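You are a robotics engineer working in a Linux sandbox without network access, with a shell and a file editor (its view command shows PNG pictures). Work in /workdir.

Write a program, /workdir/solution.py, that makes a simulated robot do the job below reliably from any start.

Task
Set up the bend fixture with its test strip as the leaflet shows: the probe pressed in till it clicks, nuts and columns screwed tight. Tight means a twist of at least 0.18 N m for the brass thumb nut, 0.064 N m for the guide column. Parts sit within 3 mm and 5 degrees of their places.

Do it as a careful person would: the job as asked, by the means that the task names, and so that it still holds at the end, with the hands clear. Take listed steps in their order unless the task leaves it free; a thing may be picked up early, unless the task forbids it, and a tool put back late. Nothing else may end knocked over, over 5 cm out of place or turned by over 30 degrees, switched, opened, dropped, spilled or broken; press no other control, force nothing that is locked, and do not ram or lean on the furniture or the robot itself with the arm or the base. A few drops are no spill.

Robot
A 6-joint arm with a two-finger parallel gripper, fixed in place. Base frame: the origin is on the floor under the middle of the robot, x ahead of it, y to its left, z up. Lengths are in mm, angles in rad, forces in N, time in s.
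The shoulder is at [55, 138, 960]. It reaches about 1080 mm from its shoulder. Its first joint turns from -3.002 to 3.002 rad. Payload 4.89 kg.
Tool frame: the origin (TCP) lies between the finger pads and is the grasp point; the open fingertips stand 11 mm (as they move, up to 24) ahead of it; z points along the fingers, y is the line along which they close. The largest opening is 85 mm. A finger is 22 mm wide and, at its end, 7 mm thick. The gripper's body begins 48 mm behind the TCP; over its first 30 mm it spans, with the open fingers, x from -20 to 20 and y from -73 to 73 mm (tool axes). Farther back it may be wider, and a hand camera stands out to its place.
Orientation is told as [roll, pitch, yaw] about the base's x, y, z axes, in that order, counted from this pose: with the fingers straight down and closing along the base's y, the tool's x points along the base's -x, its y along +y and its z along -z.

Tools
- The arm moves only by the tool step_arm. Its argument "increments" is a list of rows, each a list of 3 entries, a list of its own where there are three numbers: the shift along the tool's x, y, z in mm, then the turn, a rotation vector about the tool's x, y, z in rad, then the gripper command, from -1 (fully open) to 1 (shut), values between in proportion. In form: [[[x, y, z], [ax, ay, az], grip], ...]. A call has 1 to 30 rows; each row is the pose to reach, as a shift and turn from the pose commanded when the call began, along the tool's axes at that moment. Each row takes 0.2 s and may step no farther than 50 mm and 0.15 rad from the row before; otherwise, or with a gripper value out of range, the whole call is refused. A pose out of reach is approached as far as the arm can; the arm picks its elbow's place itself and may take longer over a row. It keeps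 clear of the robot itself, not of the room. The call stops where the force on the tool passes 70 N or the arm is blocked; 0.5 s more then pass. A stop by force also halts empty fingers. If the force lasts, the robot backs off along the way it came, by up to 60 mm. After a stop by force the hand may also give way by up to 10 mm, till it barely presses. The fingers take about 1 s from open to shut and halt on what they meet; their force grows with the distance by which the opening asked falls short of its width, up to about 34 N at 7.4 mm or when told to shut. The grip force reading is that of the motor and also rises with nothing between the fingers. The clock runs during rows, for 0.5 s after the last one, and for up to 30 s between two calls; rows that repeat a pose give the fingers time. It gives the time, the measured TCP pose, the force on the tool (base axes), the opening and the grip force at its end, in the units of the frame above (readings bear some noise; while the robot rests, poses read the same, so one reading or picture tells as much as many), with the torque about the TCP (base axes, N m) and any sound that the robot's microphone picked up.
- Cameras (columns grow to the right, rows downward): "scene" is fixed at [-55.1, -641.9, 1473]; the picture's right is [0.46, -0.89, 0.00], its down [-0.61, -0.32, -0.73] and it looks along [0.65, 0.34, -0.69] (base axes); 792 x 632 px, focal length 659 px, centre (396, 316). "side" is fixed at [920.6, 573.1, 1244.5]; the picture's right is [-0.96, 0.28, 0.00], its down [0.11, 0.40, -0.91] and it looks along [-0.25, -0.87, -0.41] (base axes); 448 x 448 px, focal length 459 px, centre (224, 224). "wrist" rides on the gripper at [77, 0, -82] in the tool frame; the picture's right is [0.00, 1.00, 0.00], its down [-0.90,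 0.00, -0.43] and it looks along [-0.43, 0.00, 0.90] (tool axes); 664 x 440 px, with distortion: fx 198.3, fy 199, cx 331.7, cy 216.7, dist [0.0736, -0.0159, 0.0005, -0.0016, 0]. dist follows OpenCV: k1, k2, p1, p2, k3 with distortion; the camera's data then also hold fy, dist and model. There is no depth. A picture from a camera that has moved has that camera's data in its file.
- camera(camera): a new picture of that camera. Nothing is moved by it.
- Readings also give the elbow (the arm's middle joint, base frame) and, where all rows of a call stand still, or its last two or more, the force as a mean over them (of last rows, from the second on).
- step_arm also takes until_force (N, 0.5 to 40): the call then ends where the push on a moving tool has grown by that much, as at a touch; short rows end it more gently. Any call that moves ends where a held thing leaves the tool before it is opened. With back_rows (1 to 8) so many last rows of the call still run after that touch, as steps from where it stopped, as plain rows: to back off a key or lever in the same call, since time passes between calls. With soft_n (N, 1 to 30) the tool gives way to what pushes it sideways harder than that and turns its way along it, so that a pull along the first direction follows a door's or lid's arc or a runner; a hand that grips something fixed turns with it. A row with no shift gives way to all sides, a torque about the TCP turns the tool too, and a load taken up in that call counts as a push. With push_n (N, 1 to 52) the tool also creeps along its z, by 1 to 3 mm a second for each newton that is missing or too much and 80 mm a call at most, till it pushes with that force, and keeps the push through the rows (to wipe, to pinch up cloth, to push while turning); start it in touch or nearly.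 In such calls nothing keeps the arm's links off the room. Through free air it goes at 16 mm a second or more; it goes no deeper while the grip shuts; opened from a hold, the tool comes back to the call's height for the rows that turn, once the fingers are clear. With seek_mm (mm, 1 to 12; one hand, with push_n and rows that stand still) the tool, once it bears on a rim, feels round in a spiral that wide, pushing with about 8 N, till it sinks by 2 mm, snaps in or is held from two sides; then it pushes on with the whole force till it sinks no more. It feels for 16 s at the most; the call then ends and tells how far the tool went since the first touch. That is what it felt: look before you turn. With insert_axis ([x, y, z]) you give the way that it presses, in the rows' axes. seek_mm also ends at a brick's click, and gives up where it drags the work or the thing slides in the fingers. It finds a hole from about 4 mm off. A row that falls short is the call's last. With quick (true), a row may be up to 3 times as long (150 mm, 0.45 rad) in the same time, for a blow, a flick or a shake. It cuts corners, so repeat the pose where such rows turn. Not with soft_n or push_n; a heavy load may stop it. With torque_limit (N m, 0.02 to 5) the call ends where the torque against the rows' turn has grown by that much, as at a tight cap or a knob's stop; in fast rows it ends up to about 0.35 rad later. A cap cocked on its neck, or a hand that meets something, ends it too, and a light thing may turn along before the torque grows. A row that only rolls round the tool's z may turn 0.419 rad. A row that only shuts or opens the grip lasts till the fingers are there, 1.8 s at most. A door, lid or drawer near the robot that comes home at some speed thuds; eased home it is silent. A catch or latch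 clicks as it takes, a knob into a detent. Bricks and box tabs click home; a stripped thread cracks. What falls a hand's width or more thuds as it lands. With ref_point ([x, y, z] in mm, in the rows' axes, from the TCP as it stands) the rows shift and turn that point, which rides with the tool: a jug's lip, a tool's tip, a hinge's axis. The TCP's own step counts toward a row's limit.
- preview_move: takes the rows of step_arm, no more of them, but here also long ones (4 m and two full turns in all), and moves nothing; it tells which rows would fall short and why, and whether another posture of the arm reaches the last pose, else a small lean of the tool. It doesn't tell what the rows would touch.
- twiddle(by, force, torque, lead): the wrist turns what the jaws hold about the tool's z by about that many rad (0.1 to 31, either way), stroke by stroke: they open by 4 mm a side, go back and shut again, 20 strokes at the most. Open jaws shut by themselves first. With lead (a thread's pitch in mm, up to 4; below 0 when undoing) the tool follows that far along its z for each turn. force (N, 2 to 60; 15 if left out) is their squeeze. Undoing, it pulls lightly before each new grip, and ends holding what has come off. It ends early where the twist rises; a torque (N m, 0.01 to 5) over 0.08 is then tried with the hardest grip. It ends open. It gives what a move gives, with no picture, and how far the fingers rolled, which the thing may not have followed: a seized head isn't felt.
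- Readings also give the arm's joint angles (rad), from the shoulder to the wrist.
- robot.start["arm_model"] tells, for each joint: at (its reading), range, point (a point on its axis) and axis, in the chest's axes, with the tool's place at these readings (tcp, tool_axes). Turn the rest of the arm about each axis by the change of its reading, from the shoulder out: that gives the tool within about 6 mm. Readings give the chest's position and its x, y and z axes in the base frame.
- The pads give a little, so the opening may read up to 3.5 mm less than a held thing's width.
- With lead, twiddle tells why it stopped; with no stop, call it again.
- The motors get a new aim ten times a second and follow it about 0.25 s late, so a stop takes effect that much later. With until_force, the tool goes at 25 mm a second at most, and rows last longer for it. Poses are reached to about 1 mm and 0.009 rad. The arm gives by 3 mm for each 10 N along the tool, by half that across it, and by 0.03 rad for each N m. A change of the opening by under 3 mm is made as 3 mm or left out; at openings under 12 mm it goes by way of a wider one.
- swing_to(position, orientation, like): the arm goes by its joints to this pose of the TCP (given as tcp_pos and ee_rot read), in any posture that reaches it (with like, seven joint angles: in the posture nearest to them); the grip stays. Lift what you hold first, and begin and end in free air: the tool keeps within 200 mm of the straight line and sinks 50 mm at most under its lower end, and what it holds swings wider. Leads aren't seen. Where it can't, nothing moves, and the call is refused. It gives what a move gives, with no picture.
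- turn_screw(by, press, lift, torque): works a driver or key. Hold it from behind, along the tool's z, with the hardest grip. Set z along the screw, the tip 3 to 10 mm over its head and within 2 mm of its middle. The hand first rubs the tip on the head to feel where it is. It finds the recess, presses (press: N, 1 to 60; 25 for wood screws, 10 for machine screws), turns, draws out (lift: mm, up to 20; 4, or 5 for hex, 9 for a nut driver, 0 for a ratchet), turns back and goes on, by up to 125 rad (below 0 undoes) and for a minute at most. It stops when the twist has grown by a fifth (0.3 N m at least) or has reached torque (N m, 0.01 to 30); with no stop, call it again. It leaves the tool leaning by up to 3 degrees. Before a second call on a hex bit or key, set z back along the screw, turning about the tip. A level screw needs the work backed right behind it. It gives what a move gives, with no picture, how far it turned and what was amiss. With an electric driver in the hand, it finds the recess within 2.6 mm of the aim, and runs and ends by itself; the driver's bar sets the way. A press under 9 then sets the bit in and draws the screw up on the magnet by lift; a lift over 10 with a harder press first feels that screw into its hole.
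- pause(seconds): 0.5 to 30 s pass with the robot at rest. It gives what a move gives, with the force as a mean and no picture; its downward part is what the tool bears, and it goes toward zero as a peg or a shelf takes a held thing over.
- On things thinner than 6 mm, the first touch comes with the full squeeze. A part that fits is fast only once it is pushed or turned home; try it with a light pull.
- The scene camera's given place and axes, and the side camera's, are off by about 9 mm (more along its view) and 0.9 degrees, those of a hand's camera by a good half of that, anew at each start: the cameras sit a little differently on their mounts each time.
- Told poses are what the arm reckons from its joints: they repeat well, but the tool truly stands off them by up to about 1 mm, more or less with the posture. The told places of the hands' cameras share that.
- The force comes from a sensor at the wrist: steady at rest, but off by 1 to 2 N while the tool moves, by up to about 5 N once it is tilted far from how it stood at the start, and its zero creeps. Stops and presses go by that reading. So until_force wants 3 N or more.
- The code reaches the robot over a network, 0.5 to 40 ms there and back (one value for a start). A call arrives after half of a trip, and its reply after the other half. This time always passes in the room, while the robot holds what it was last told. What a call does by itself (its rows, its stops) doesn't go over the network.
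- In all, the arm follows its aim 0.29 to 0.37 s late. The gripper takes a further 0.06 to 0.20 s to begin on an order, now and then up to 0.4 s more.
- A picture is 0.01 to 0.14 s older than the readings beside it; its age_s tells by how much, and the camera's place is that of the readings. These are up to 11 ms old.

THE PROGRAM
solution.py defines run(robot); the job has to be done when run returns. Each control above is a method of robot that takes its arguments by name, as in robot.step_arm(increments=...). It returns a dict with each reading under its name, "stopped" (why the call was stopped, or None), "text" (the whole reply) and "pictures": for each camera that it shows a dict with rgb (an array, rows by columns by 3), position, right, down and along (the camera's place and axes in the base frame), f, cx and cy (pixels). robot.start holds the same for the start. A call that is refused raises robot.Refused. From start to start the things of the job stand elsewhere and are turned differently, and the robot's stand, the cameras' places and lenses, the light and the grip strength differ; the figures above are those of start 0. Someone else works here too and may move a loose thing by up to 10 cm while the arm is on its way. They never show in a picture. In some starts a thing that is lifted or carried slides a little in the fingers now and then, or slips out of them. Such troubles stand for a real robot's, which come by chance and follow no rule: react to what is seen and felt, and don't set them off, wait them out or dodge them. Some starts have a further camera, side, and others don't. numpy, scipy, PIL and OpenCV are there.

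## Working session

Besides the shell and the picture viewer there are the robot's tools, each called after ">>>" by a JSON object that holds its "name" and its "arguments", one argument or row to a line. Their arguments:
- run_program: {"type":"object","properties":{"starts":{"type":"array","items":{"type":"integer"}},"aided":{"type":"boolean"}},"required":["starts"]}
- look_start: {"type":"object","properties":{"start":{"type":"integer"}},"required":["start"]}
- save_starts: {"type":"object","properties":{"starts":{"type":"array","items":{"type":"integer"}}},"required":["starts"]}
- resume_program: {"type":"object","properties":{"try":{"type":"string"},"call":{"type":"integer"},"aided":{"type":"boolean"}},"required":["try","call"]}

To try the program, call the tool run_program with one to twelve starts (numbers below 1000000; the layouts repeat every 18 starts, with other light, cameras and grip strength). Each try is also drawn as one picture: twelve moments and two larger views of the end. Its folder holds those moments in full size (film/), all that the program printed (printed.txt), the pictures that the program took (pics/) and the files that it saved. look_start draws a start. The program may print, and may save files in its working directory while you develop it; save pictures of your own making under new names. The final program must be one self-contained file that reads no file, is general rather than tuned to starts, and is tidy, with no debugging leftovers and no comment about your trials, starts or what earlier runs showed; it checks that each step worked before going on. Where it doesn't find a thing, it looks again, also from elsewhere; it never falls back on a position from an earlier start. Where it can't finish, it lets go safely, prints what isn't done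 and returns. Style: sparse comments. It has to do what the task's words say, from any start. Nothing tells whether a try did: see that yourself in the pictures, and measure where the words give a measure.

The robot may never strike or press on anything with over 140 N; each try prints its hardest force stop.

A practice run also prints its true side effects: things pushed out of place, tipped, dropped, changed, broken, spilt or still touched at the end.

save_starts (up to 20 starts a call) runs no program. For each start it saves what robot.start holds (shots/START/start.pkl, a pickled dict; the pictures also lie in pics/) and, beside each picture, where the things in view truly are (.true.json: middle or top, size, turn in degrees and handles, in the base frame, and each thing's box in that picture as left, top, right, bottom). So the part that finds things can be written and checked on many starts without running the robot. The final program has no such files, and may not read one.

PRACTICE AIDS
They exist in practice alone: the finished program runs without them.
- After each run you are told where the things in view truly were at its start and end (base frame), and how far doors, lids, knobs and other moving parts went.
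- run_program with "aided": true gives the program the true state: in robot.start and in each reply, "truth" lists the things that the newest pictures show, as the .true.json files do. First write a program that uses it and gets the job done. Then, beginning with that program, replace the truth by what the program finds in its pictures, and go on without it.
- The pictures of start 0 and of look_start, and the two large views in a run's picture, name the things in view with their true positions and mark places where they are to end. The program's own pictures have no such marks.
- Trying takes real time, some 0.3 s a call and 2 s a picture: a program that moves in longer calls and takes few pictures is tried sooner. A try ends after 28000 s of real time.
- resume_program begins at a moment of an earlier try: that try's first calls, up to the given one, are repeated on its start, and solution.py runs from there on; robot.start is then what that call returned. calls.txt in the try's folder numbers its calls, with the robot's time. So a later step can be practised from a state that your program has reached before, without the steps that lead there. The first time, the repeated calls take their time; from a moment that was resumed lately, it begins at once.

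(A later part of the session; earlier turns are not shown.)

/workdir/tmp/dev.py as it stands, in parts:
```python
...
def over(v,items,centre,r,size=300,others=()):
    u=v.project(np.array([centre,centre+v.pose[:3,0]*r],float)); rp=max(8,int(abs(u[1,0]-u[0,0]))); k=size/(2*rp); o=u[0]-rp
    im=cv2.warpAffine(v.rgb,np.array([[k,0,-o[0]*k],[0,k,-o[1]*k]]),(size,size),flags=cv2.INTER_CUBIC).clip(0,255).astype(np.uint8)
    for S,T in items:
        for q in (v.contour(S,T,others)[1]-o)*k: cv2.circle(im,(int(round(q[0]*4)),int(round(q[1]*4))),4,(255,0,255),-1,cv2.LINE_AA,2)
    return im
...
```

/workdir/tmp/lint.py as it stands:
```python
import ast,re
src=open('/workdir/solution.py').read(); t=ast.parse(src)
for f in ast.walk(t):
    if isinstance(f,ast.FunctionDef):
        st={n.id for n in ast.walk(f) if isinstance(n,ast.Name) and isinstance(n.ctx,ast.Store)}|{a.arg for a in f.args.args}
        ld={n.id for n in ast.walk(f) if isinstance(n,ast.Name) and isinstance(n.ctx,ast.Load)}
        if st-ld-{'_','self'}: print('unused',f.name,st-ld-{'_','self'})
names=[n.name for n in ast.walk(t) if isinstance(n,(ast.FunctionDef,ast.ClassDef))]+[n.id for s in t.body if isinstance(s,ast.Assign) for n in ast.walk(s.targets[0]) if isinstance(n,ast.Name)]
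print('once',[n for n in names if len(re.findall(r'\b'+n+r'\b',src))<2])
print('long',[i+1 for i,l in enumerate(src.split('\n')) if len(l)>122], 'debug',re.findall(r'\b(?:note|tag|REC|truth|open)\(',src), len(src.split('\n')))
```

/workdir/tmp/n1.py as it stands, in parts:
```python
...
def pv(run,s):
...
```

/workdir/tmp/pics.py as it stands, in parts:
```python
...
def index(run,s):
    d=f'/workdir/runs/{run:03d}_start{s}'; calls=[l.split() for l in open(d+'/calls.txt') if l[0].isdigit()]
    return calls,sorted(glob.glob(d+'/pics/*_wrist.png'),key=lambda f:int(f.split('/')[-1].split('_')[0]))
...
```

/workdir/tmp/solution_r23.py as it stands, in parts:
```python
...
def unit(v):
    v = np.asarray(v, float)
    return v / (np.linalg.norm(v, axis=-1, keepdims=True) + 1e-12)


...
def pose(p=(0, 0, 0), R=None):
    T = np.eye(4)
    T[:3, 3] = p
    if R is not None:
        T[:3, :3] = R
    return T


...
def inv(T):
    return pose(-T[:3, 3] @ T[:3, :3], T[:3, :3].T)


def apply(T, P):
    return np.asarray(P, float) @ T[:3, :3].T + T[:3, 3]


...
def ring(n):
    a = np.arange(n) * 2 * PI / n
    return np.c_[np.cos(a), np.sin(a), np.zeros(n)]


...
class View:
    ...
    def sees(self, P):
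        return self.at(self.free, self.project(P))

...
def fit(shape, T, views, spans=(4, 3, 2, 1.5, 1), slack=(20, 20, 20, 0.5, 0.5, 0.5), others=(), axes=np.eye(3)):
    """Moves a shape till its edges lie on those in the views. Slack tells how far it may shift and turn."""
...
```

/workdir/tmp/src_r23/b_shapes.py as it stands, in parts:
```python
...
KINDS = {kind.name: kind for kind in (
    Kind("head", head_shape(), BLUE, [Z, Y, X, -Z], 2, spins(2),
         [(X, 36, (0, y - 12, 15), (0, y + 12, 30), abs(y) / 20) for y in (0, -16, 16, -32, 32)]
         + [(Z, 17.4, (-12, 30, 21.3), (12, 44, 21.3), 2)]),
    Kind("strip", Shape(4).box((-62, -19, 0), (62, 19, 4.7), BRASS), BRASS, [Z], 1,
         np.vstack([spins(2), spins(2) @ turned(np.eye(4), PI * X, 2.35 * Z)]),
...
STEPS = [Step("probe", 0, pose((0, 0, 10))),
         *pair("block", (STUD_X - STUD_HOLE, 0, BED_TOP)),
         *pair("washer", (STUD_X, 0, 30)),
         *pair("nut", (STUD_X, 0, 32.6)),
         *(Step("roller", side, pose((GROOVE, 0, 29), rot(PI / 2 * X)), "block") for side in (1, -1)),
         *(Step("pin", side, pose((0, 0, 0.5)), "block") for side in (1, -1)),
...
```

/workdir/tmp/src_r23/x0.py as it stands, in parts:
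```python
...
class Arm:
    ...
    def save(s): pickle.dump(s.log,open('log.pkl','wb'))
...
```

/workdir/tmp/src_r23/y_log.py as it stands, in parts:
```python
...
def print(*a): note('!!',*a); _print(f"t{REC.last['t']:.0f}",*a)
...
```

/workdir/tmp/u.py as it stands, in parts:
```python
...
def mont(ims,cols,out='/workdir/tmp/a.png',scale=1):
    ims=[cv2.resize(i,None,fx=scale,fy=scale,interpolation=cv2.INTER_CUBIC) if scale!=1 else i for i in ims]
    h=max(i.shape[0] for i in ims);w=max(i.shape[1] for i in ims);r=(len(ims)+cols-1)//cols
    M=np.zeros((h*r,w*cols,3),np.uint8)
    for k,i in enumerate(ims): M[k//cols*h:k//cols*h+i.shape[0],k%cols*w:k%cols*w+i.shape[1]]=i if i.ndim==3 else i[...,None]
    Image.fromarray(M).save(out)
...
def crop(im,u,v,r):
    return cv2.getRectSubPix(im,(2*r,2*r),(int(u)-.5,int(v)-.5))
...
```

>>> {"name": "run_program", "arguments": {
  "starts": [108,109,110,111,112,113,114,115,116,117,118,119],
  "aided": false
}}

```text
start 108: the program ran to its end; ended at 1546 s after 633 calls; force stops 0; side effects: none; picture: runs/023_start108/film.png
truly, at the start (base frame, mm): bend fixture bed middle [661.0, -314.0, 763.0], turned -135.0 degrees; support block middle [985.0, -219.0, 759.0], turned -110.0 degrees; thick washer middle [775.0, -75.0, 755.0], turned -141.0 degrees; support roller middle [850.0, -273.0, 749.0], turned -129.0 degrees; stop pin middle [813.0, -121.0, 778.0], turned -141.0 degrees; bronze bush middle [857.0, -84.0, 760.0], turned -141.0 degrees; support block middle [287.0, -445.0, 761.0], turned 60.0 degrees; thick washer middle [439.0, -430.0, 755.0], turned -135.0 degrees; support roller middle [309.0, -544.0, 752.0], turned 143.0 degrees; stop pin middle [481.0, -472.0, 778.0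], turned -135.0 degrees; bronze bush middle [440.0, -513.0, 760.0], turned -135.0 degrees; brass test strip middle [929.0, -134.0, 756.0], turned -141.0 degrees; loading head middle [442.0, -674.0, 758.0], turned 49.0 degrees; load pad middle [608.0, -541.0, 752.0], turned 158.0 degrees; deflection probe middle [1000.0, -60.0, 750.0], turned 35.0 degrees; brass thumb nut middle [818.0, -39.0, 756.0], turned -141.0 degrees
truly, at the end (base frame, mm): bend fixture bed middle [661.0, -314.0, 763.0], turned -135.0 degrees; support block middle [711.0, -265.0, 775.0], turned 45.0 degrees; thick washer middle [730.0, -246.0, 771.0], turned -120.0 degrees; support roller middle [629.0, -347.0, 789.0], turned -135.0 degrees; stop pin middle [710.0, -265.0, 788.0], turned -149.0 degrees; bronze bush middle [627.0, -280.0, 829.0], turned -166.0 degrees; support block middle [611.0, -364.0, 775.0], turned -135.0 degrees; thick washer middle [593.0, -384.0, 771.0], turned -115.0 degrees; support roller middle [693.0, -283.0, 789.0], turned 45.0 degrees; stop pin middle [611.0, -364.0, 788.0], turned -120.0 degrees; bronze bush middle [696.0, -349.0, 829.0], turned -120.0 degrees; brass test strip middle [661.0, -314.0, 797.0], turned -135.0 degrees; loading head middle [661.0, -314.0, 815.0], turned 45.0 degrees; load pad middle [661.0, -314.0, 832.0], turned 172.0 degrees; deflection probe middle [661.0, -314.0, 772.0], turned -74.0 degrees; brass thumb nut middle [730.0, -246.0, 783.0], turned -152.0 degrees
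The bend fixture is set up.

start 109: the program ran to its end; ended at 1555 s after 654 calls; force stops 0; side effects: none; picture: runs/023_start109/film.png
truly, at the start (base frame, mm): bend fixture bed middle [661.0, -314.0, 763.0], turned -135.0 degrees; support block middle [734.0, -2.0, 761.0], turned 85.0 degrees; thick washer middle [776.0, -89.0, 755.0], turned -129.0 degrees; support roller middle [634.0, -130.0, 749.0], turned 89.0 degrees; stop pin middle [822.0, -127.0, 778.0], turned -129.0 degrees; bronze bush middle [859.0, -82.0, 760.0], turned -129.0 degrees; support block middle [545.0, -243.0, 755.0], turned -32.0 degrees; thick washer middle [438.0, -427.0, 755.0], turned -134.0 degrees; support roller middle [498.0, -339.0, 749.0], turned 141.0 degrees; stop pin middle [481.0, -469.0, 778.0], turned -134.0 degrees; bronze bush middle [440.0, -511.0, 760.0], turned -134.0 degrees; brass test strip middle [939.0, -117.0, 756.0], turned -129.0 degrees; loading head middle [312.0, -628.0, 755.0], turned -143.0 degrees; load pad middle [417.0, -690.0, 752.0], turned 144.0 degrees; deflection probe middle [907.0, -256.0, 750.0], turned -120.0 degrees; brass thumb nut middle [811.0, -45.0, 756.0], turned -129.0 degrees
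truly, at the end (base frame, mm): bend fixture bed middle [661.0, -314.0, 763.0], turned -135.0 degrees; support block middle [712.0, -264.0, 775.0], turned 45.0 degrees; thick washer middle [730.0, -246.0, 771.0], turned -169.0 degrees; support roller middle [694.0, -283.0, 789.0], turned -135.0 degrees; stop pin middle [711.0, -265.0, 788.0], turned -135.0 degrees; bronze bush middle [627.0, -280.0, 829.0], turned -166.0 degrees; support block middle [611.0, -365.0, 775.0], turned -135.0 degrees; thick washer middle [592.0, -383.0, 771.0], turned -117.0 degrees; support roller middle [628.0, -347.0, 789.0], turned -135.0 degrees; stop pin middle [611.0, -365.0, 788.0], turned -120.0 degrees; bronze bush middle [696.0, -349.0, 829.0], turned -123.0 degrees; brass test strip middle [661.0, -314.0, 797.0], turned -135.0 degrees; loading head middle [661.0, -314.0, 815.0], turned -135.0 degrees; load pad middle [661.0, -314.0, 832.0], turned 174.0 degrees; deflection probe middle [661.0, -314.0, 772.0], turned 174.0 degrees; brass thumb nut middle [730.0, -246.0, 783.0], turned -157.0 degrees
Trying again: a part slipped from the fingers.
The bend fixture is set up.

start 110: the program ran to its end; ended at 1686 s after 704 calls; force stops 0; side effects: none; picture: runs/023_start110/film.png
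truly, at the start (base frame, mm): bend fixture bed middle [626.0, -209.0, 763.0], turned -135.0 degrees; support block middle [796.0, -136.0, 755.0], turned -36.0 degrees; thick washer middle [760.0, 27.0, 755.0], turned -135.0 degrees; support roller middle [602.0, -37.0, 749.0], turned -83.0 degrees; stop pin middle [802.0, -15.0, 778.0], turned -135.0 degrees; bronze bush middle [843.0, 26.0, 760.0], turned -135.0 degrees; support block middle [221.0, -494.0, 755.0], turned 167.0 degrees; thick washer middle [403.0, -324.0, 755.0], turned -135.0 degrees; support roller middle [313.0, -518.0, 749.0], turned 107.0 degrees; stop pin middle [445.0, -366.0, 778.0], turned -135.0 degrees; bronze bush middle [404.0, -407.0, 760.0], turned -135.0 degrees; brass test strip middle [919.0, -17.0, 756.0], turned -135.0 degrees; loading head middle [565.0, -450.0, 761.0], turned -55.0 degrees; load pad middle [512.0, -406.0, 758.0], turned 25.0 degrees; deflection probe middle [751.0, -224.0, 750.0], turned 132.0 degrees; brass thumb nut middle [799.0, 67.0, 756.0], turned -135.0 degrees
truly, at the end (base frame, mm): bend fixture bed middle [626.0, -208.0, 763.0], turned -135.0 degrees; support block middle [576.0, -258.0, 775.0], turned -135.0 degrees; support roller middle [594.0, -240.0, 789.0], turned 45.0 degrees; stop pin middle [675.0, -158.0, 788.0], turned -139.0 degrees; bronze bush middle [591.0, -174.0, 829.0], turned -165.0 degrees; support block middle [676.0, -158.0, 775.0], turned 45.0 degrees; thick washer middle [557.0, -277.0, 771.0], turned -115.0 degrees; support roller middle [657.0, -176.0, 789.0], turned -135.0 degrees; stop pin middle [576.0, -258.0, 788.0], turned -120.0 degrees; bronze bush middle [661.0, -243.0, 829.0], turned -105.0 degrees;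 brass test strip middle [626.0, -209.0, 797.0], turned -134.0 degrees; loading head middle [626.0, -208.0, 815.0], turned -135.0 degrees; load pad middle [625.0, -208.0, 832.0], turned 40.0 degrees; deflection probe middle [626.0, -208.0, 772.0], turned 150.0 degrees; brass thumb nut middle [694.0, -140.0, 783.0], turned -121.0 degrees; guide column middle [591.0, -174.0, 802.0], turned -163.0 degrees
Trying again: a part slipped from the fingers.
Trying again: a part slipped from the fingers.
Trying again: a part slipped from the fingers.
The bend fixture is set up.

start 111: the program ran to its end; ended at 1564 s after 656 calls; force stops 0; side effects: none; picture: runs/023_start111/film.png
truly, at the start (base frame, mm): bend fixture bed middle [661.0, -244.0, 763.0], turned -135.0 degrees; support block middle [844.0, 155.0, 761.0], turned -138.0 degrees; thick washer middle [778.0, 0.0, 755.0], turned -146.0 degrees; support roller middle [984.0, 38.0, 749.0], turned 97.0 degrees; stop pin middle [812.0, -50.0, 778.0], turned -146.0 degrees; bronze bush middle [860.0, -18.0, 760.0], turned -146.0 degrees; support block middle [371.0, -315.0, 761.0], turned -31.0 degrees; thick washer middle [438.0, -359.0, 755.0], turned -135.0 degrees; support roller middle [276.0, -459.0, 749.0], turned 57.0 degrees; stop pin middle [481.0, -402.0, 778.0], turned -135.0 degrees; bronze bush middle [440.0, -443.0, 760.0], turned -135.0 degrees; brass test strip middle [926.0, -75.0, 756.0], turned -146.0 degrees; loading head middle [561.0, -659.0, 755.0], turned 16.0 degrees; load pad middle [526.0, -358.0, 752.0], turned 142.0 degrees; deflection probe middle [843.0, -257.0, 750.0], turned 76.0 degrees; brass thumb nut middle [825.0, 31.0, 756.0], turned -146.0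 degrees
truly, at the end (base frame, mm): bend fixture bed middle [661.0, -244.0, 763.0], turned -135.0 degrees; support block middle [711.0, -194.0, 775.0], turned 45.0 degrees; support roller middle [694.0, -212.0, 789.0], turned -134.0 degrees; stop pin middle [711.0, -194.0, 788.0], turned -165.0 degrees; bronze bush middle [627.0, -209.0, 829.0], turned -165.0 degrees; support block middle [611.0, -294.0, 775.0], turned -135.0 degrees; thick washer middle [592.0, -313.0, 771.0], turned -135.0 degrees; support roller middle [629.0, -276.0, 789.0], turned -134.0 degrees; stop pin middle [611.0, -294.0, 788.0], turned -119.0 degrees; bronze bush middle [696.0, -279.0, 829.0], turned -105.0 degrees; brass test strip middle [662.0, -244.0, 797.0], turned -135.0 degrees; loading head middle [662.0, -244.0, 815.0], turned 45.0 degrees; load pad middle [662.0, -244.0, 832.0], turned 157.0 degrees; deflection probe middle [661.0, -244.0, 772.0], turned 150.0 degrees; brass thumb nut middle [730.0, -175.0, 783.0], turned -153.0 degrees; guide column middle [696.0, -279.0, 802.0], turned -165.0 degrees
Trying again: the fingers did not close on the pad as they should.
The bend fixture is set up.

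start 112: the program ran to its end; ended at 1788 s after 835 calls; force stops 0; side effects: none; picture: runs/023_start112/film.png
truly, at the start (base frame, mm): bend fixture bed middle [767.0, -279.0, 763.0], turned -135.0 degrees; support block middle [948.0, -216.0, 755.0], turned 126.0 degrees; thick washer middle [896.0, -41.0, 755.0], turned -137.0 degrees; support roller middle [873.0, -131.0, 749.0], turned -174.0 degrees; stop pin middle [937.0, -86.0, 778.0], turned -137.0 degrees; bronze bush middle [980.0, -46.0, 760.0], turned -137.0 degrees; support block middle [707.0, -163.0, 755.0], turned 23.0 degrees; thick washer middle [545.0, -394.0, 755.0], turned -135.0 degrees; support roller middle [624.0, -213.0, 749.0], turned 171.0 degrees; stop pin middle [587.0, -437.0, 778.0], turned -135.0 degrees; bronze bush middle [546.0, -478.0, 760.0], turned -135.0 degrees; brass test strip middle [1054.0, -93.0, 756.0], turned -137.0 degrees; loading head middle [428.0, -598.0, 755.0], turned -92.0 degrees; load pad middle [608.0, -386.0, 752.0], turned -101.0 degrees; deflection probe middle [735.0, -79.0, 750.0], turned -129.0 degrees; brass thumb nut middle [938.0, -3.0, 756.0], turned -137.0 degrees
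truly, at the end (base frame, mm): bend fixture bed middle [767.0, -279.0, 763.0], turned -135.0 degrees; support block middle [818.0, -229.0, 775.0], turned 45.0 degrees; thick washer middle [836.0, -210.0, 771.0], turned -140.0 degrees; support roller middle [800.0, -247.0, 789.0], turned -135.0 degrees; stop pin middle [817.0, -229.0, 788.0], turned 169.0 degrees; bronze bush middle [733.0, -244.0, 829.0], turned -150.0 degrees; support block middle [718.0, -329.0, 775.0], turned -135.0 degrees; thick washer middle [698.0, -348.0, 771.0], turned -135.0 degrees; support roller middle [736.0, -312.0, 789.0], turned -136.0 degrees; stop pin middle [718.0, -329.0, 788.0], turned -121.0 degrees; bronze bush middle [802.0, -313.0, 829.0], turned -105.0 degrees; brass test strip middle [767.0, -279.0, 797.0], turned -135.0 degrees; loading head middle [768.0, -279.0, 815.0], turned -135.0 degrees; load pad middle [768.0, -279.0, 832.0], turned -85.0 degrees; deflection probe middle [767.0, -279.0, 772.0], turned -105.0 degrees; brass thumb nut middle [836.0, -210.0, 783.0], turned -164.0 degrees
Trying again: a part slipped from the fingers.
Trying again: a part slipped from the fingers.
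Trying again: a part slipped from the fingers.
Trying again: there was nothing to screw on.
Trying again: a part slipped from the fingers.
The strip has been moved from its place.
The bend fixture is set up.

start 113: the program ran to its end; ended at 1596 s after 656 calls; force stops 0; side effects: none; picture: runs/023_start113/film.png
truly, at the start (base frame, mm): bend fixture bed middle [732.0, -315.0, 763.0], turned -135.0 degrees; support block middle [1003.0, 80.0, 755.0], turned -62.0 degrees; thick washer middle [847.0, -92.0, 755.0], turned -135.0 degrees; support roller middle [771.0, -57.0, 752.0], turned 92.0 degrees; stop pin middle [890.0, -134.0, 778.0], turned -135.0 degrees; bronze bush middle [931.0, -93.0, 760.0], turned -135.0 degrees; support block middle [631.0, -201.0, 755.0], turned -83.0 degrees; thick washer middle [509.0, -430.0, 755.0], turned -135.0 degrees; support roller middle [621.0, -672.0, 752.0], turned -139.0 degrees; stop pin middle [552.0, -472.0, 778.0], turned -135.0 degrees; bronze bush middle [511.0, -513.0, 760.0], turned -135.0 degrees; brass test strip middle [1006.0, -136.0, 756.0], turned -135.0 degrees; loading head middle [389.0, -496.0, 761.0], turned 52.0 degrees; load pad middle [618.0, -478.0, 752.0], turned 108.0 degrees; deflection probe middle [789.0, -90.0, 753.0], turned -156.0 degrees; brass thumb nut middle [887.0, -52.0, 756.0], turned -135.0 degrees
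truly, at the end (base frame, mm): bend fixture bed middle [732.0, -315.0, 763.0], turned -135.0 degrees; support block middle [782.0, -264.0, 775.0], turned 45.0 degrees; support roller middle [699.0, -347.0, 789.0], turned -135.0 degrees; stop pin middle [782.0, -265.0, 788.0], turned -149.0 degrees; bronze bush middle [767.0, -350.0, 829.0], turned -151.0 degrees; support block middle [681.0, -365.0, 775.0], turned -135.0 degrees; thick washer middle [663.0, -383.0, 771.0], turned -156.0 degrees; support roller middle [765.0, -282.0, 789.0], turned 45.0 degrees; stop pin middle [681.0, -365.0, 788.0], turned -121.0 degrees; bronze bush middle [697.0, -280.0, 829.0], turned -106.0 degrees; brass test strip middle [731.0, -315.0, 797.0], turned -135.0 degrees; loading head middle [732.0, -315.0, 815.0], turned 45.0 degrees; load pad middle [732.0, -315.0, 832.0], turned -9.0 degrees; deflection probe middle [732.0, -315.0, 772.0], turned 155.0 degrees; brass thumb nut middle [800.0, -246.0, 783.0], turned -161.0 degrees; guide column middle [697.0, -280.0, 802.0], turned -149.0 degrees
Trying again: a part slipped from the fingers.
The bend fixture is set up.

start 114: the program ran to its end; ended at 1509 s after 597 calls; force stops 0; side effects: none; picture: runs/023_start114/film.png
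truly, at the start (base frame, mm): bend fixture bed middle [591.0, -244.0, 763.0], turned -135.0 degrees; support block middle [838.0, 160.0, 755.0], turned 177.0 degrees; thick washer middle [706.0, -21.0, 755.0], turned -135.0 degrees; support roller middle [799.0, -220.0, 749.0], turned 3.0 degrees; stop pin middle [748.0, -63.0, 778.0], turned -135.0 degrees; bronze bush middle [789.0, -22.0, 760.0], turned -135.0 degrees; support block middle [486.0, -108.0, 755.0], turned -120.0 degrees; thick washer middle [368.0, -359.0, 755.0], turned -135.0 degrees; support roller middle [298.0, -542.0, 749.0], turned 49.0 degrees; stop pin middle [410.0, -401.0, 778.0], turned -135.0 degrees; bronze bush middle [369.0, -443.0, 760.0], turned -135.0 degrees; brass test strip middle [865.0, -65.0, 756.0], turned -135.0 degrees; loading head middle [422.0, -588.0, 761.0], turned 100.0 degrees; load pad middle [548.0, -437.0, 752.0], turned -119.0 degrees; deflection probe middle [918.0, 21.0, 750.0], turned -65.0 degrees; brass thumb nut middle [745.0, 19.0, 756.0], turned -135.0 degrees
truly, at the end (base frame, mm): bend fixture bed middle [590.0, -243.0, 763.0], turned -135.0 degrees; support block middle [640.0, -193.0, 775.0], turned 45.0 degrees; thick washer middle [659.0, -174.0, 771.0], turned -168.0 degrees; support roller middle [558.0, -277.0, 789.0], turned 46.0 degrees; stop pin middle [640.0, -193.0, 788.0], turned -149.0 degrees; bronze bush middle [625.0, -278.0, 829.0], turned -165.0 degrees; support block middle [541.0, -294.0, 775.0], turned -135.0 degrees; thick washer middle [522.0, -312.0, 771.0], turned -116.0 degrees; support roller middle [622.0, -211.0, 789.0], turned -136.0 degrees; stop pin middle [541.0, -294.0, 788.0], turned -120.0 degrees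; bronze bush middle [556.0, -209.0, 829.0], turned -89.0 degrees; brass test strip middle [590.0, -244.0, 797.0], turned -135.0 degrees; loading head middle [590.0, -243.0, 815.0], turned 45.0 degrees; load pad middle [590.0, -243.0, 832.0], turned -103.0 degrees; deflection probe middle [590.0, -243.0, 772.0], turned 166.0 degrees; brass thumb nut middle [659.0, -174.0, 783.0], turned -152.0 degrees
The bend fixture is set up.

start 115: the program ran to its end; ended at 1494 s after 631 calls; force stops 0; side effects: none; picture: runs/023_start115/film.png
truly, at the start (base frame, mm): bend fixture bed middle [626.0, -208.0, 763.0], turned -135.0 degrees; support block middle [729.0, 114.0, 761.0], turned -58.0 degrees; thick washer middle [741.0, 14.0, 755.0], turned -135.0 degrees; support roller middle [962.0, -57.0, 755.0], turned 23.0 degrees; stop pin middle [783.0, -28.0, 778.0], turned -135.0 degrees; bronze bush middle [824.0, 13.0, 760.0], turned -135.0 degrees; support block middle [442.0, -211.0, 755.0], turned 142.0 degrees; thick washer middle [403.0, -324.0, 755.0], turned -135.0 degrees; support roller middle [470.0, -138.0, 749.0], turned 116.0 degrees; stop pin middle [446.0, -366.0, 778.0], turned -135.0 degrees; bronze bush middle [405.0, -407.0, 760.0], turned -135.0 degrees; brass test strip middle [900.0, -30.0, 756.0], turned -135.0 degrees; loading head middle [286.0, -496.0, 755.0], turned -167.0 degrees; load pad middle [494.0, -377.0, 758.0], turned 59.0 degrees; deflection probe middle [868.0, 138.0, 750.0], turned 10.0 degrees; brass thumb nut middle [781.0, 54.0, 756.0], turned -135.0 degrees
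truly, at the end (base frame, mm): bend fixture bed middle [626.0, -208.0, 763.0], turned -135.0 degrees; support block middle [676.0, -158.0, 775.0], turned 44.0 degrees; thick washer middle [695.0, -140.0, 771.0], turned -72.0 degrees; support roller middle [657.0, -176.0, 789.0], turned 45.0 degrees; stop pin middle [676.0, -158.0, 788.0], turned -151.0 degrees; bronze bush middle [591.0, -174.0, 829.0], turned -151.0 degrees; support block middle [577.0, -258.0, 775.0], turned -136.0 degrees; thick washer middle [557.0, -277.0, 771.0], turned -118.0 degrees; support roller middle [594.0, -240.0, 789.0], turned -136.0 degrees; stop pin middle [577.0, -258.0, 788.0], turned -96.0 degrees; bronze bush middle [661.0, -243.0, 829.0], turned -106.0 degrees; brass test strip middle [626.0, -208.0, 797.0], turned -135.0 degrees; loading head middle [626.0, -208.0, 815.0], turned -135.0 degrees; load pad middle [626.0, -209.0, 832.0], turned 90.0 degrees; deflection probe middle [626.0, -208.0, 772.0], turned -14.0 degrees; brass thumb nut middle [694.0, -140.0, 783.0], turned -179.0 degrees
The bend fixture is set up.

start 116: the program ran to its end; ended at 1474 s after 616 calls; force stops 0; side effects: none; picture: runs/023_start116/film.png
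truly, at the start (base frame, mm): bend fixture bed middle [661.0, -314.0, 763.0], turned -135.0 degrees; support block middle [962.0, 18.0, 758.0], turned 0.0 degrees; thick washer middle [768.0, -67.0, 755.0], turned -138.0 degrees; support roller middle [992.0, -187.0, 752.0], turned 164.0 degrees; stop pin middle [808.0, -112.0, 778.0], turned -138.0 degrees; bronze bush middle [851.0, -73.0, 760.0], turned -138.0 degrees; support block middle [327.0, -598.0, 758.0], turned 91.0 degrees; thick washer middle [439.0, -430.0, 755.0], turned -135.0 degrees; support roller middle [429.0, -327.0, 749.0], turned -166.0 degrees; stop pin middle [481.0, -472.0, 778.0], turned -135.0 degrees; bronze bush middle [440.0, -513.0, 760.0], turned -135.0 degrees; brass test strip middle [924.0, -121.0, 756.0], turned -138.0 degrees; loading head middle [571.0, -473.0, 755.0], turned 48.0 degrees; load pad middle [403.0, -684.0, 752.0], turned 134.0 degrees; deflection probe middle [702.0, -142.0, 750.0], turned 73.0 degrees; brass thumb nut middle [810.0, -30.0, 756.0], turned -138.0 degrees
truly, at the end (base frame, mm): bend fixture bed middle [661.0, -314.0, 763.0], turned -135.0 degrees; support block middle [712.0, -264.0, 775.0], turned 45.0 degrees; thick washer middle [730.0, -246.0, 771.0], turned -136.0 degrees; support roller middle [694.0, -282.0, 789.0], turned -136.0 degrees; stop pin middle [712.0, -265.0, 788.0], turned -150.0 degrees; bronze bush middle [627.0, -279.0, 829.0], turned -165.0 degrees; support block middle [611.0, -365.0, 775.0], turned -135.0 degrees; thick washer middle [592.0, -383.0, 771.0], turned -115.0 degrees; support roller middle [629.0, -347.0, 789.0], turned -135.0 degrees; stop pin middle [611.0, -364.0, 788.0], turned -120.0 degrees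; bronze bush middle [696.0, -349.0, 829.0], turned -121.0 degrees; brass test strip middle [662.0, -314.0, 797.0], turned -135.0 degrees; loading head middle [661.0, -314.0, 815.0], turned 45.0 degrees; load pad middle [661.0, -314.0, 832.0], turned 166.0 degrees; deflection probe middle [661.0, -314.0, 772.0], turned 134.0 degrees; brass thumb nut middle [730.0, -246.0, 783.0], turned -163.0 degrees
Trying again: a part slipped from the fingers.
The bend fixture is set up.

start 117: the program ran to its end; ended at 1430 s after 605 calls; force stops 0; side effects: none; picture: runs/023_start117/film.png
truly, at the start (base frame, mm): bend fixture bed middle [626.0, -209.0, 763.0], turned -135.0 degrees; support block middle [715.0, -57.0, 755.0], turned -54.0 degrees; thick washer middle [741.0, 22.0, 755.0], turned -135.0 degrees; support roller middle [586.0, 13.0, 749.0], turned -179.0 degrees; stop pin middle [784.0, -20.0, 778.0], turned -135.0 degrees; bronze bush middle [824.0, 22.0, 760.0], turned -135.0 degrees; support block middle [268.0, -363.0, 761.0], turned -88.0 degrees; thick washer middle [400.0, -324.0, 755.0], turned -135.0 degrees; support roller middle [441.0, -291.0, 752.0], turned -74.0 degrees; stop pin middle [443.0, -367.0, 778.0], turned -135.0 degrees; bronze bush middle [402.0, -408.0, 760.0], turned -135.0 degrees; brass test strip middle [900.0, -21.0, 756.0], turned -135.0 degrees; loading head middle [454.0, -597.0, 758.0], turned -54.0 degrees; load pad middle [292.0, -496.0, 752.0], turned -117.0 degrees; deflection probe middle [836.0, -79.0, 756.0], turned 76.0 degrees; brass thumb nut middle [780.0, 62.0, 756.0], turned -135.0 degrees
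truly, at the end (base frame, mm): bend fixture bed middle [626.0, -208.0, 763.0], turned -135.0 degrees; support block middle [575.0, -259.0, 775.0], turned -135.0 degrees; support roller middle [659.0, -177.0, 789.0], turned -135.0 degrees; stop pin middle [675.0, -159.0, 788.0], turned -149.0 degrees; bronze bush middle [591.0, -174.0, 829.0], turned -150.0 degrees; support block middle [676.0, -159.0, 775.0], turned 45.0 degrees; thick washer middle [557.0, -277.0, 771.0], turned -82.0 degrees; support roller middle [594.0, -241.0, 789.0], turned 45.0 degrees; stop pin middle [575.0, -259.0, 788.0], turned -119.0 degrees; bronze bush middle [661.0, -243.0, 829.0], turned -106.0 degrees; brass test strip middle [626.0, -208.0, 797.0], turned -135.0 degrees; loading head middle [626.0, -208.0, 815.0], turned 45.0 degrees; load pad middle [625.0, -208.0, 832.0], turned -72.0 degrees; deflection probe middle [626.0, -208.0, 772.0], turned 132.0 degrees; brass thumb nut middle [694.0, -140.0, 783.0], turned -147.0 degrees; guide column middle [591.0, -174.0, 802.0], turned -161.0 degrees
The bend fixture is set up.

start 118: the program ran to its end; ended at 1493 s after 595 calls; force stops 0; side effects: none; picture: runs/023_start118/film.png
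truly, at the start (base frame, mm): bend fixture bed middle [520.0, -244.0, 763.0], turned -135.0 degrees; support block middle [696.0, -252.0, 755.0], turned -126.0 degrees; thick washer middle [635.0, -21.0, 755.0], turned -135.0 degrees; support roller middle [614.0, 130.0, 749.0], turned -30.0 degrees; stop pin middle [677.0, -63.0, 778.0], turned -135.0 degrees; bronze bush middle [718.0, -22.0, 760.0], turned -135.0 degrees; support block middle [177.0, -350.0, 761.0], turned 96.0 degrees; thick washer middle [297.0, -359.0, 755.0], turned -135.0 degrees; support roller middle [409.0, -603.0, 752.0], turned -100.0 degrees; stop pin middle [340.0, -402.0, 778.0], turned -135.0 degrees; bronze bush middle [299.0, -443.0, 760.0], turned -135.0 degrees; brass test strip middle [794.0, -65.0, 756.0], turned -135.0 degrees; loading head middle [327.0, -577.0, 762.0], turned -32.0 degrees; load pad middle [487.0, -489.0, 752.0], turned -21.0 degrees; deflection probe middle [599.0, -68.0, 750.0], turned 173.0 degrees; brass thumb nut middle [675.0, 19.0, 756.0], turned -135.0 degrees
truly, at the end (base frame, mm): bend fixture bed middle [520.0, -244.0, 763.0], turned -135.0 degrees; support block middle [470.0, -294.0, 775.0], turned -135.0 degrees; thick washer middle [589.0, -175.0, 771.0], turned -92.0 degrees; support roller middle [552.0, -212.0, 789.0], turned 44.0 degrees; stop pin middle [569.0, -193.0, 788.0], turned -150.0 degrees; bronze bush middle [485.0, -209.0, 829.0], turned -165.0 degrees; support block middle [570.0, -193.0, 775.0], turned 45.0 degrees; thick washer middle [451.0, -313.0, 771.0], turned -123.0 degrees; support roller middle [488.0, -275.0, 789.0], turned -134.0 degrees; stop pin middle [470.0, -293.0, 788.0], turned -105.0 degrees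; bronze bush middle [555.0, -278.0, 829.0], turned -104.0 degrees; brass test strip middle [521.0, -244.0, 797.0], turned -135.0 degrees; loading head middle [520.0, -243.0, 815.0], turned 45.0 degrees; load pad middle [520.0, -243.0, 832.0], turned -64.0 degrees; deflection probe middle [520.0, -244.0, 772.0], turned 119.0 degrees; brass thumb nut middle [588.0, -175.0, 783.0], turned -160.0 degrees
The bend fixture is set up.

start 119: the program ran to its end; ended at 1725 s after 748 calls; force stops 0; side effects: none; picture: runs/023_start119/film.png
truly, at the start (base frame, mm): bend fixture bed middle [697.0, -279.0, 763.0], turned -135.0 degrees; support block middle [867.0, 128.0, 760.0], turned -144.0 degrees; thick washer middle [805.0, -41.0, 755.0], turned -133.0 degrees; support roller middle [663.0, -96.0, 749.0], turned 168.0 degrees; stop pin middle [849.0, -82.0, 778.0], turned -133.0 degrees; bronze bush middle [889.0, -40.0, 760.0], turned -133.0 degrees; support block middle [517.0, -252.0, 755.0], turned -26.0 degrees; thick washer middle [474.0, -395.0, 755.0], turned -135.0 degrees; support roller middle [439.0, -315.0, 752.0], turned -37.0 degrees; stop pin middle [516.0, -437.0, 778.0], turned -135.0 degrees; bronze bush middle [475.0, -478.0, 760.0], turned -135.0 degrees; brass test strip middle [966.0, -81.0, 756.0], turned -133.0 degrees; loading head middle [524.0, -676.0, 758.0], turned -52.0 degrees; load pad middle [426.0, -641.0, 752.0], turned 35.0 degrees; deflection probe middle [935.0, 70.0, 753.0], turned 47.0 degrees; brass thumb nut middle [844.0, 0.0, 756.0], turned -133.0 degrees
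truly, at the end (base frame, mm): bend fixture bed middle [696.0, -279.0, 763.0], turned -135.0 degrees; support block middle [747.0, -229.0, 775.0], turned 45.0 degrees; support roller middle [665.0, -311.0, 789.0], turned -136.0 degrees; stop pin middle [747.0, -229.0, 788.0], turned -150.0 degrees; bronze bush middle [662.0, -244.0, 829.0], turned -151.0 degrees; support block middle [647.0, -329.0, 775.0], turned -135.0 degrees; support roller middle [729.0, -247.0, 789.0], turned 44.0 degrees; stop pin middle [648.0, -329.0, 788.0], turned -118.0 degrees; bronze bush middle [731.0, -314.0, 829.0], turned -172.0 degrees; brass test strip middle [696.0, -279.0, 797.0], turned -135.0 degrees; loading head middle [696.0, -279.0, 815.0], turned 45.0 degrees; load pad middle [697.0, -278.0, 832.0], turned 80.0 degrees; deflection probe middle [696.0, -279.0, 772.0], turned 150.0 degrees; brass thumb nut middle [765.0, -211.0, 783.0], turned 122.0 degrees; guide column middle [662.0, -245.0, 802.0], turned -40.0 degrees; brass thumb nut middle [628.0, -348.0, 783.0], turned 11.0 degrees
Trying again: a part slipped from the fingers.
Trying again: a part slipped from the fingers.
Trying again: a part slipped from the fingers.
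The bend fixture is set up.
```

```bash
cd /workdir; cat tmp/n9.py; python3 tmp/n9.py 023 108 120; cp tmp/a.png tmp/b.png; python3 - <<'EOF'
from PIL import Image, ImageDraw
import glob
W=Image.new('RGB',(4*400,3*300))
for i,s in enumerate(range(108,120)):
    f=sorted(glob.glob(f'runs/023_start{s}/pics/*_wrist.png'),key=lambda p:int(p.split('/')[-1].split('_')[0]))[-1]
    im=Image.open(f).convert('RGB').crop((232,140,432,290)).resize((400,300),Image.LANCZOS); ImageDraw.Draw(im).text((4,4),str(s),fill='red'); W.paste(im,(i%4*400,i//4*300))
W.save('tmp/c.png')
EOF
for s in $(seq 108 119); do echo -n "$s: "; grep twiddle runs/023_start$s/calls.txt | awk '{printf "%s ",$1}'; echo; done
```

```text
from n1 import *
ims=[]; K=KINDS['nut']; C=KINDS['column']; run=int(sys.argv[1])
for s in range(int(sys.argv[2]),int(sys.argv[3])):
    g,bed=pv(run,s); cams=[int(c[0]) for c in pics.index(run,s)[0] if c[-1]=='camera']; vs=[g(n,42) for n in cams[-28:]]; o=[]
    for side in (1,-1):
        G=bed@pose((side*97.5,0,32.6)); p=apply(G,K.shape.centre)
        ok=[v for v in vs if v.sees(p+16*ring(8)).all() and side*apply(inv(bed),v.eye)[0]>-10]; near=closest(ok,p,3)
        F=fit(K.shape,G,near,slack=(2,2,3,.01,.01,.01)); U=fit(K.shape,G@turned(np.eye(4),PI*X,10.5*Z),near,slack=FITTED)
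        o.append(f'{K.miss(F,G)[0]:.1f}mm {edge_support(K.shape,F,near):.2f}/{edge_support(K.shape,U,near):.2f}')
        im=over(near[0],[],p,24,125); cv2.putText(im,str(s),(3,12),0,.4,(255,0,255)); ims.append(im)
    print(s,o)
mont(ims,12)
108 ['0.9mm 0.55/0.26', '0.7mm 0.57/0.23']
109 ['0.6mm 0.76/0.33', '2.3mm 0.64/0.27']
110 ['0.8mm 0.54/0.27', '3.7mm 0.63/0.23']
111 ['0.8mm 0.53/0.23', '1.1mm 0.61/0.26']
112 ['1.4mm 0.72/0.29', '0.8mm 0.58/0.24']
113 ['0.8mm 0.53/0.23', '1.1mm 0.65/0.28']
114 ['0.9mm 0.65/0.32', '0.8mm 0.62/0.30']
115 ['1.5mm 0.43/0.17', '0.4mm 0.49/0.24']
116 ['0.8mm 0.73/0.33', '3.0mm 0.62/0.26']
117 ['1.2mm 0.68/0.31', '1.4mm 0.63/0.28']
118 ['0.9mm 0.70/0.30', '1.0mm 0.59/0.24']
119 ['1.4mm 0.67/0.30', '0.7mm 0.64/0.26']
108: 249 252 255 256 286 289 292 293 477 480 481 511 514 515 
109: 289 292 295 296 326 329 332 333 498 501 502 532 535 536 
110: 262 265 268 269 300 303 306 307 475 478 479 509 512 513 
111: 231 234 237 238 268 271 274 275 459 462 463 493 496 497 
112: 205 208 211 212 242 245 248 249 509 512 513 586 674 677 678 
113: 207 210 213 214 244 247 250 251 417 420 421 456 459 460 
114: 227 230 233 234 266 269 272 273 441 444 445 475 478 479 
115: 260 263 266 267 297 300 303 304 471 474 475 505 508 509 
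116: 210 213 216 217 247 250 253 254 420 423 424 454 457 458 
117: 238 241 244 245 276 279 282 283 449 452 453 483 486 487 
118: 229 232 235 236 267 270 273 274 439 442 443 473 476 477 
119: 239 242 245 246 313 316 319 320 485 488 489 562 565 566 
```

View /workdir/tmp/b.png

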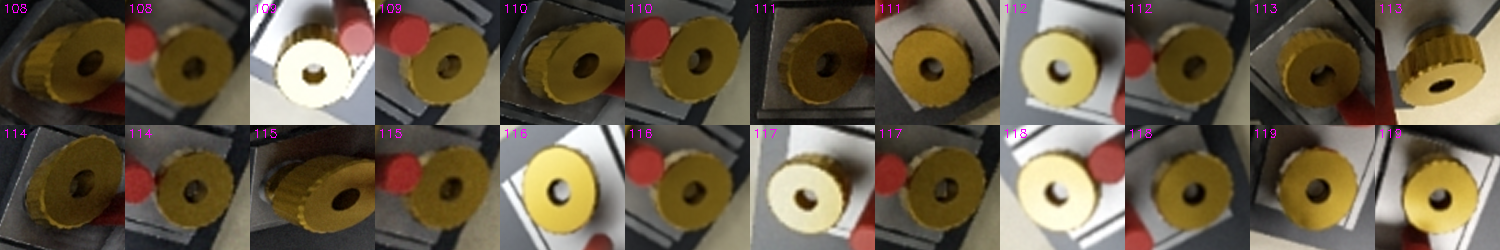

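View /workdir/tmp/c.png

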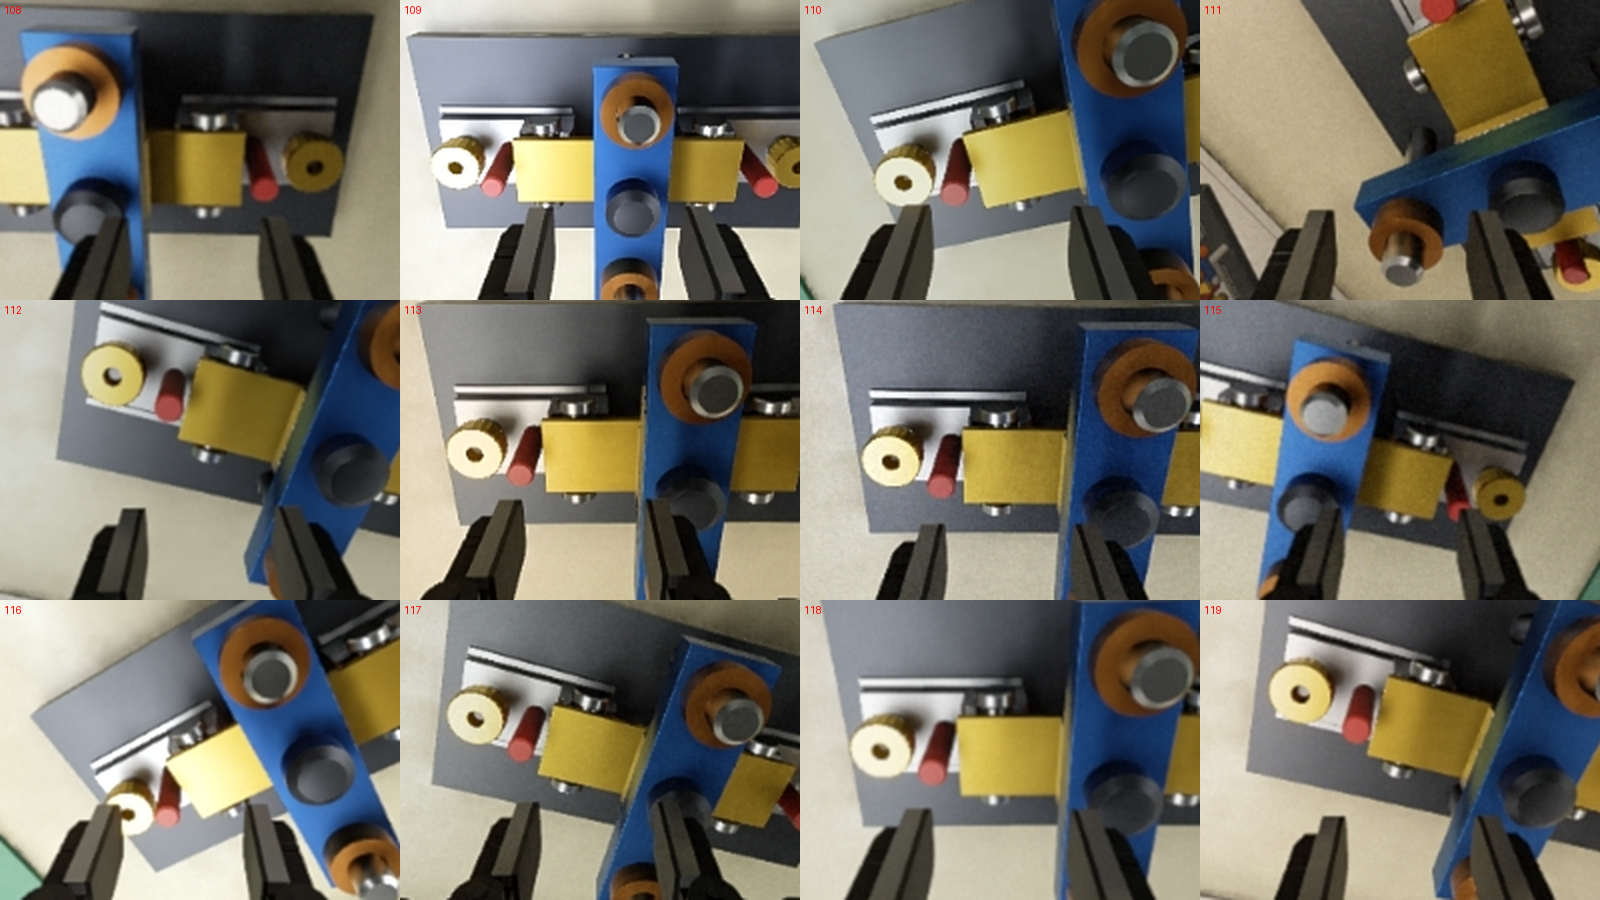

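```bash
cd /workdir && cat > tmp/n10.py <<'EOF'
from n1 import *
K=KINDS['nut']; C=KINDS['column']; run=23; ims=[]
for s in range(108,120):
    g,bed=pv(run,s); idx=pics.index(run,s)[0]
    cams=[int(c[0]) for c in idx if c[-1]=='camera']; tw=[int(c[0]) for c in idx if c[-1]=='twiddle']
    vs=[]
    for n in cams:
        if n>tw[7]:
            try: vs.append((n,g(n,42)))
            except Exception: pass
    o=[]
    for kind,places,after in((K,[(97.5,0,32.6),(-97.5,0,32.6)],tw[7]),(C,[st for st in STEPS if st.name=='column'],tw[-1])):
        for pl in places:
            G=bed@(pose(pl) if kind is K else pl.pose); p=apply(G,kind.shape.centre)
            ok=[v for n,v in vs if n>after and v.sees(p+16*ring(8)).all()]
            ok.sort(key=lambda v:np.linalg.norm(v.eye-p)); near=[]
            for v in ok:
                if all(unit(v.eye-p)@unit(u.eye-p)<np.cos(.3) for u in near) and len(near)<8: near.append(v)
            F=fit(kind.shape,G,near,slack=(2,2,3,.01,.01,.01))
            o.append(str(apply(inv(bed)@(F-G),kind.shape.centre).round(1).tolist())+f'/{len(near)}')
            if kind is K and pl[0]<0 and s in(109,110,116):
                side=sorted(near,key=lambda v:unit(v.eye-p)[2])[:3]
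                for v in side:
                    im=over(v,[(K.shape,G)],p,26,200); cv2.putText(im,str(s),(3,12),0,.4,(255,0,255)); ims.append(im)
    print(s,*o)
mont(ims,9)
EOF
grep -n "class Step" -A12 src/b_shapes.py; grep -n "^STEPS" -A3 src/b_shapes.py; grep -n "def over" -A8 tmp/dev.py; timeout 550 python3 tmp/n10.py
```

```text
163:class Step:
164-    def __init__(self, name, side, place, parent=None):
165-        self.name, self.side, self.place, self.parent = name, side, place, parent
166-        self.key = name, side
167-
168-
169-def pair(name, place):
170-    return [Step(name, 1, pose(place)), Step(name, -1, turn(PI * Z) @ pose(place))]
171-
172-
173-# The leaflet's steps. A place is given in the frame of the bed, or of the part that it names.
174-STEPS = [Step("probe", 0, pose((0, 0, 10))),
175-         *pair("block", (STUD_X - STUD_HOLE, 0, BED_TOP)),
174:STEPS = [Step("probe", 0, pose((0, 0, 10))),
175-         *pair("block", (STUD_X - STUD_HOLE, 0, BED_TOP)),
176-         *pair("washer", (STUD_X, 0, 30)),
177-         *pair("nut", (STUD_X, 0, 32.6)),
19:def over(v,items,centre,r,size=300,others=()):
20-    u=v.project(np.array([centre,centre+v.pose[:3,0]*r],float)); rp=max(8,int(abs(u[1,0]-u[0,0]))); k=size/(2*rp); o=u[0]-rp
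21-    im=cv2.warpAffine(v.rgb,np.array([[k,0,-o[0]*k],[0,k,-o[1]*k]]),(size,size),flags=cv2.INTER_CUBIC).clip(0,255).astype(np.uint8)
22-    for S,T in items:
23-        for q in (v.contour(S,T,others)[1]-o)*k: cv2.circle(im,(int(round(q[0]*4)),int(round(q[1]*4))),4,(255,0,255),-1,cv2.LINE_AA,2)
24-    return im
25-def whole(v,items,k=1.5):
26-    im=v.rgb.copy(); im[~v.free]=im[~v.free]*.8+[40,0,0]; im=cv2.resize(im.clip(0,255).astype(np.uint8),None,fx=k,fy=k,interpolation=cv2.INTER_CUBIC)
27-    for S,T in items:Traceback (most recent call last):
  File "/workdir/tmp/n10.py", line 14, in <module>
    G=bed@(pose(pl) if kind is K else pl.pose); p=apply(G,kind.shape.centre)
                                      ^^^^^^^
AttributeError: 'Step' object has no attribute 'pose'
```

```bash
cd /workdir && sed -i 's/pl\.pose/pl.place/' tmp/n10.py && timeout 570 python3 tmp/n10.py
```

```text
108 [-0.4, -0.0, 0.4]/8 [0.4, -0.6, 0.5]/8 [-0.1, -0.2, -0.1]/5 [-0.0, -0.2, -0.4]/4
109 [-0.6, 0.1, 0.2]/8 [0.5, -0.2, 0.5]/8 [-0.2, -0.1, -0.7]/5 [-0.2, -0.1, -0.1]/4
110 [-0.7, 0.3, 0.2]/8 [0.2, -0.4, 0.0]/8 [-0.3, -0.3, -0.6]/7 [-0.3, -0.3, -1.0]/8
111 [-0.2, -0.2, 0.2]/8 [0.5, 0.0, 0.6]/8 [-0.2, 0.1, 0.2]/8 [-0.4, 0.2, -0.2]/6
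112 [-0.5, 0.4, 0.3]/8 [0.5, -0.9, 0.3]/8 [0.3, -0.1, -0.2]/6 [0.1, 0.4, 0.2]/7
113 [-0.1, 0.2, 0.3]/8 [0.5, 0.0, 0.4]/8 [-0.0, -0.0, -0.4]/8 [-0.0, 0.1, 0.2]/8
114 [-0.5, -0.2, 0.1]/8 [0.4, -0.4, 0.1]/8 [-0.1, -0.4, -0.5]/4 [-0.1, -0.5, -0.1]/5
115 [-0.4, 0.3, -0.2]/8 [0.4, -0.9, 0.1]/8 [0.6, 0.8, 0.3]/5 [-0.5, -0.5, 0.3]/4
116 [-0.5, 0.3, 0.1]/8 [0.5, 0.2, 0.2]/8 [0.0, 0.1, -0.5]/8 [0.1, 0.2, -0.1]/6
117 [-0.5, 0.7, -0.1]/8 [0.2, -0.0, 0.0]/8 [-0.1, -0.1, 0.3]/5 [0.3, 0.0, 0.3]/4
118 [-0.7, 0.1, 0.5]/8 [0.6, -0.3, 0.3]/8 [0.1, 0.1, 0.1]/4 [0.2, -0.1, -0.5]/3
119 [-0.6, 0.5, 0.2]/8 [0.5, -0.0, 0.3]/8 [0.4, 0.2, -0.4]/7 [0.1, 0.3, 0.1]/6
```

View /workdir/tmp/a.png

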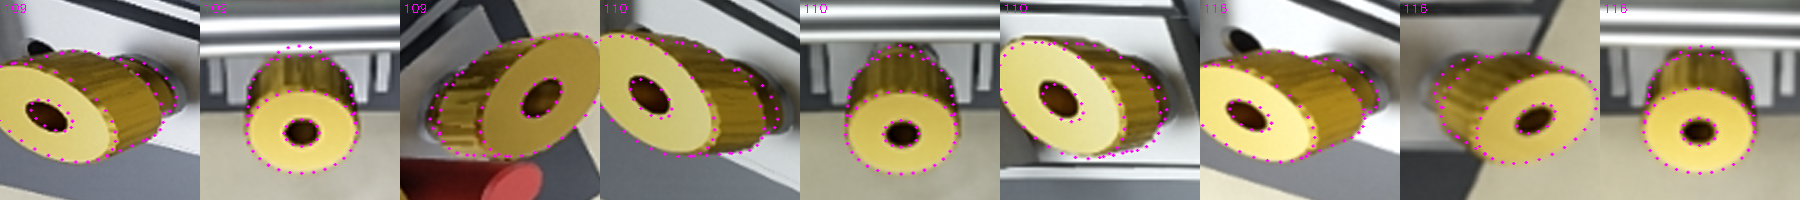

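```bash
cd /workdir && cmp solution.py runs/023_start108/solution.py && echo "same as tested" && python3 tmp/lint.py && grep -n "^import\|^from" solution.py; grep -nE "open\(|pickle|truth|imwrite|imread|np\.load|#D" solution.py; cat runs/023_start*/printed.txt | sort | uniq -c
```

```text
same as tested
once ['run']
long [] debug [] 1859
6:import collections
7:import contextlib
8:import functools
9:import itertools
11:import cv2
12:import numpy as np
13:from scipy import ndimage
14:from scipy.spatial import ConvexHull, cKDTree
15:from scipy.spatial.transform import Rotation
     12 The bend fixture is set up.
      1 The strip has been moved from its place.
     13 Trying again: a part slipped from the fingers.
      1 Trying again: the fingers did not close on the pad as they should.
      1 Trying again: there was nothing to screw on.
```

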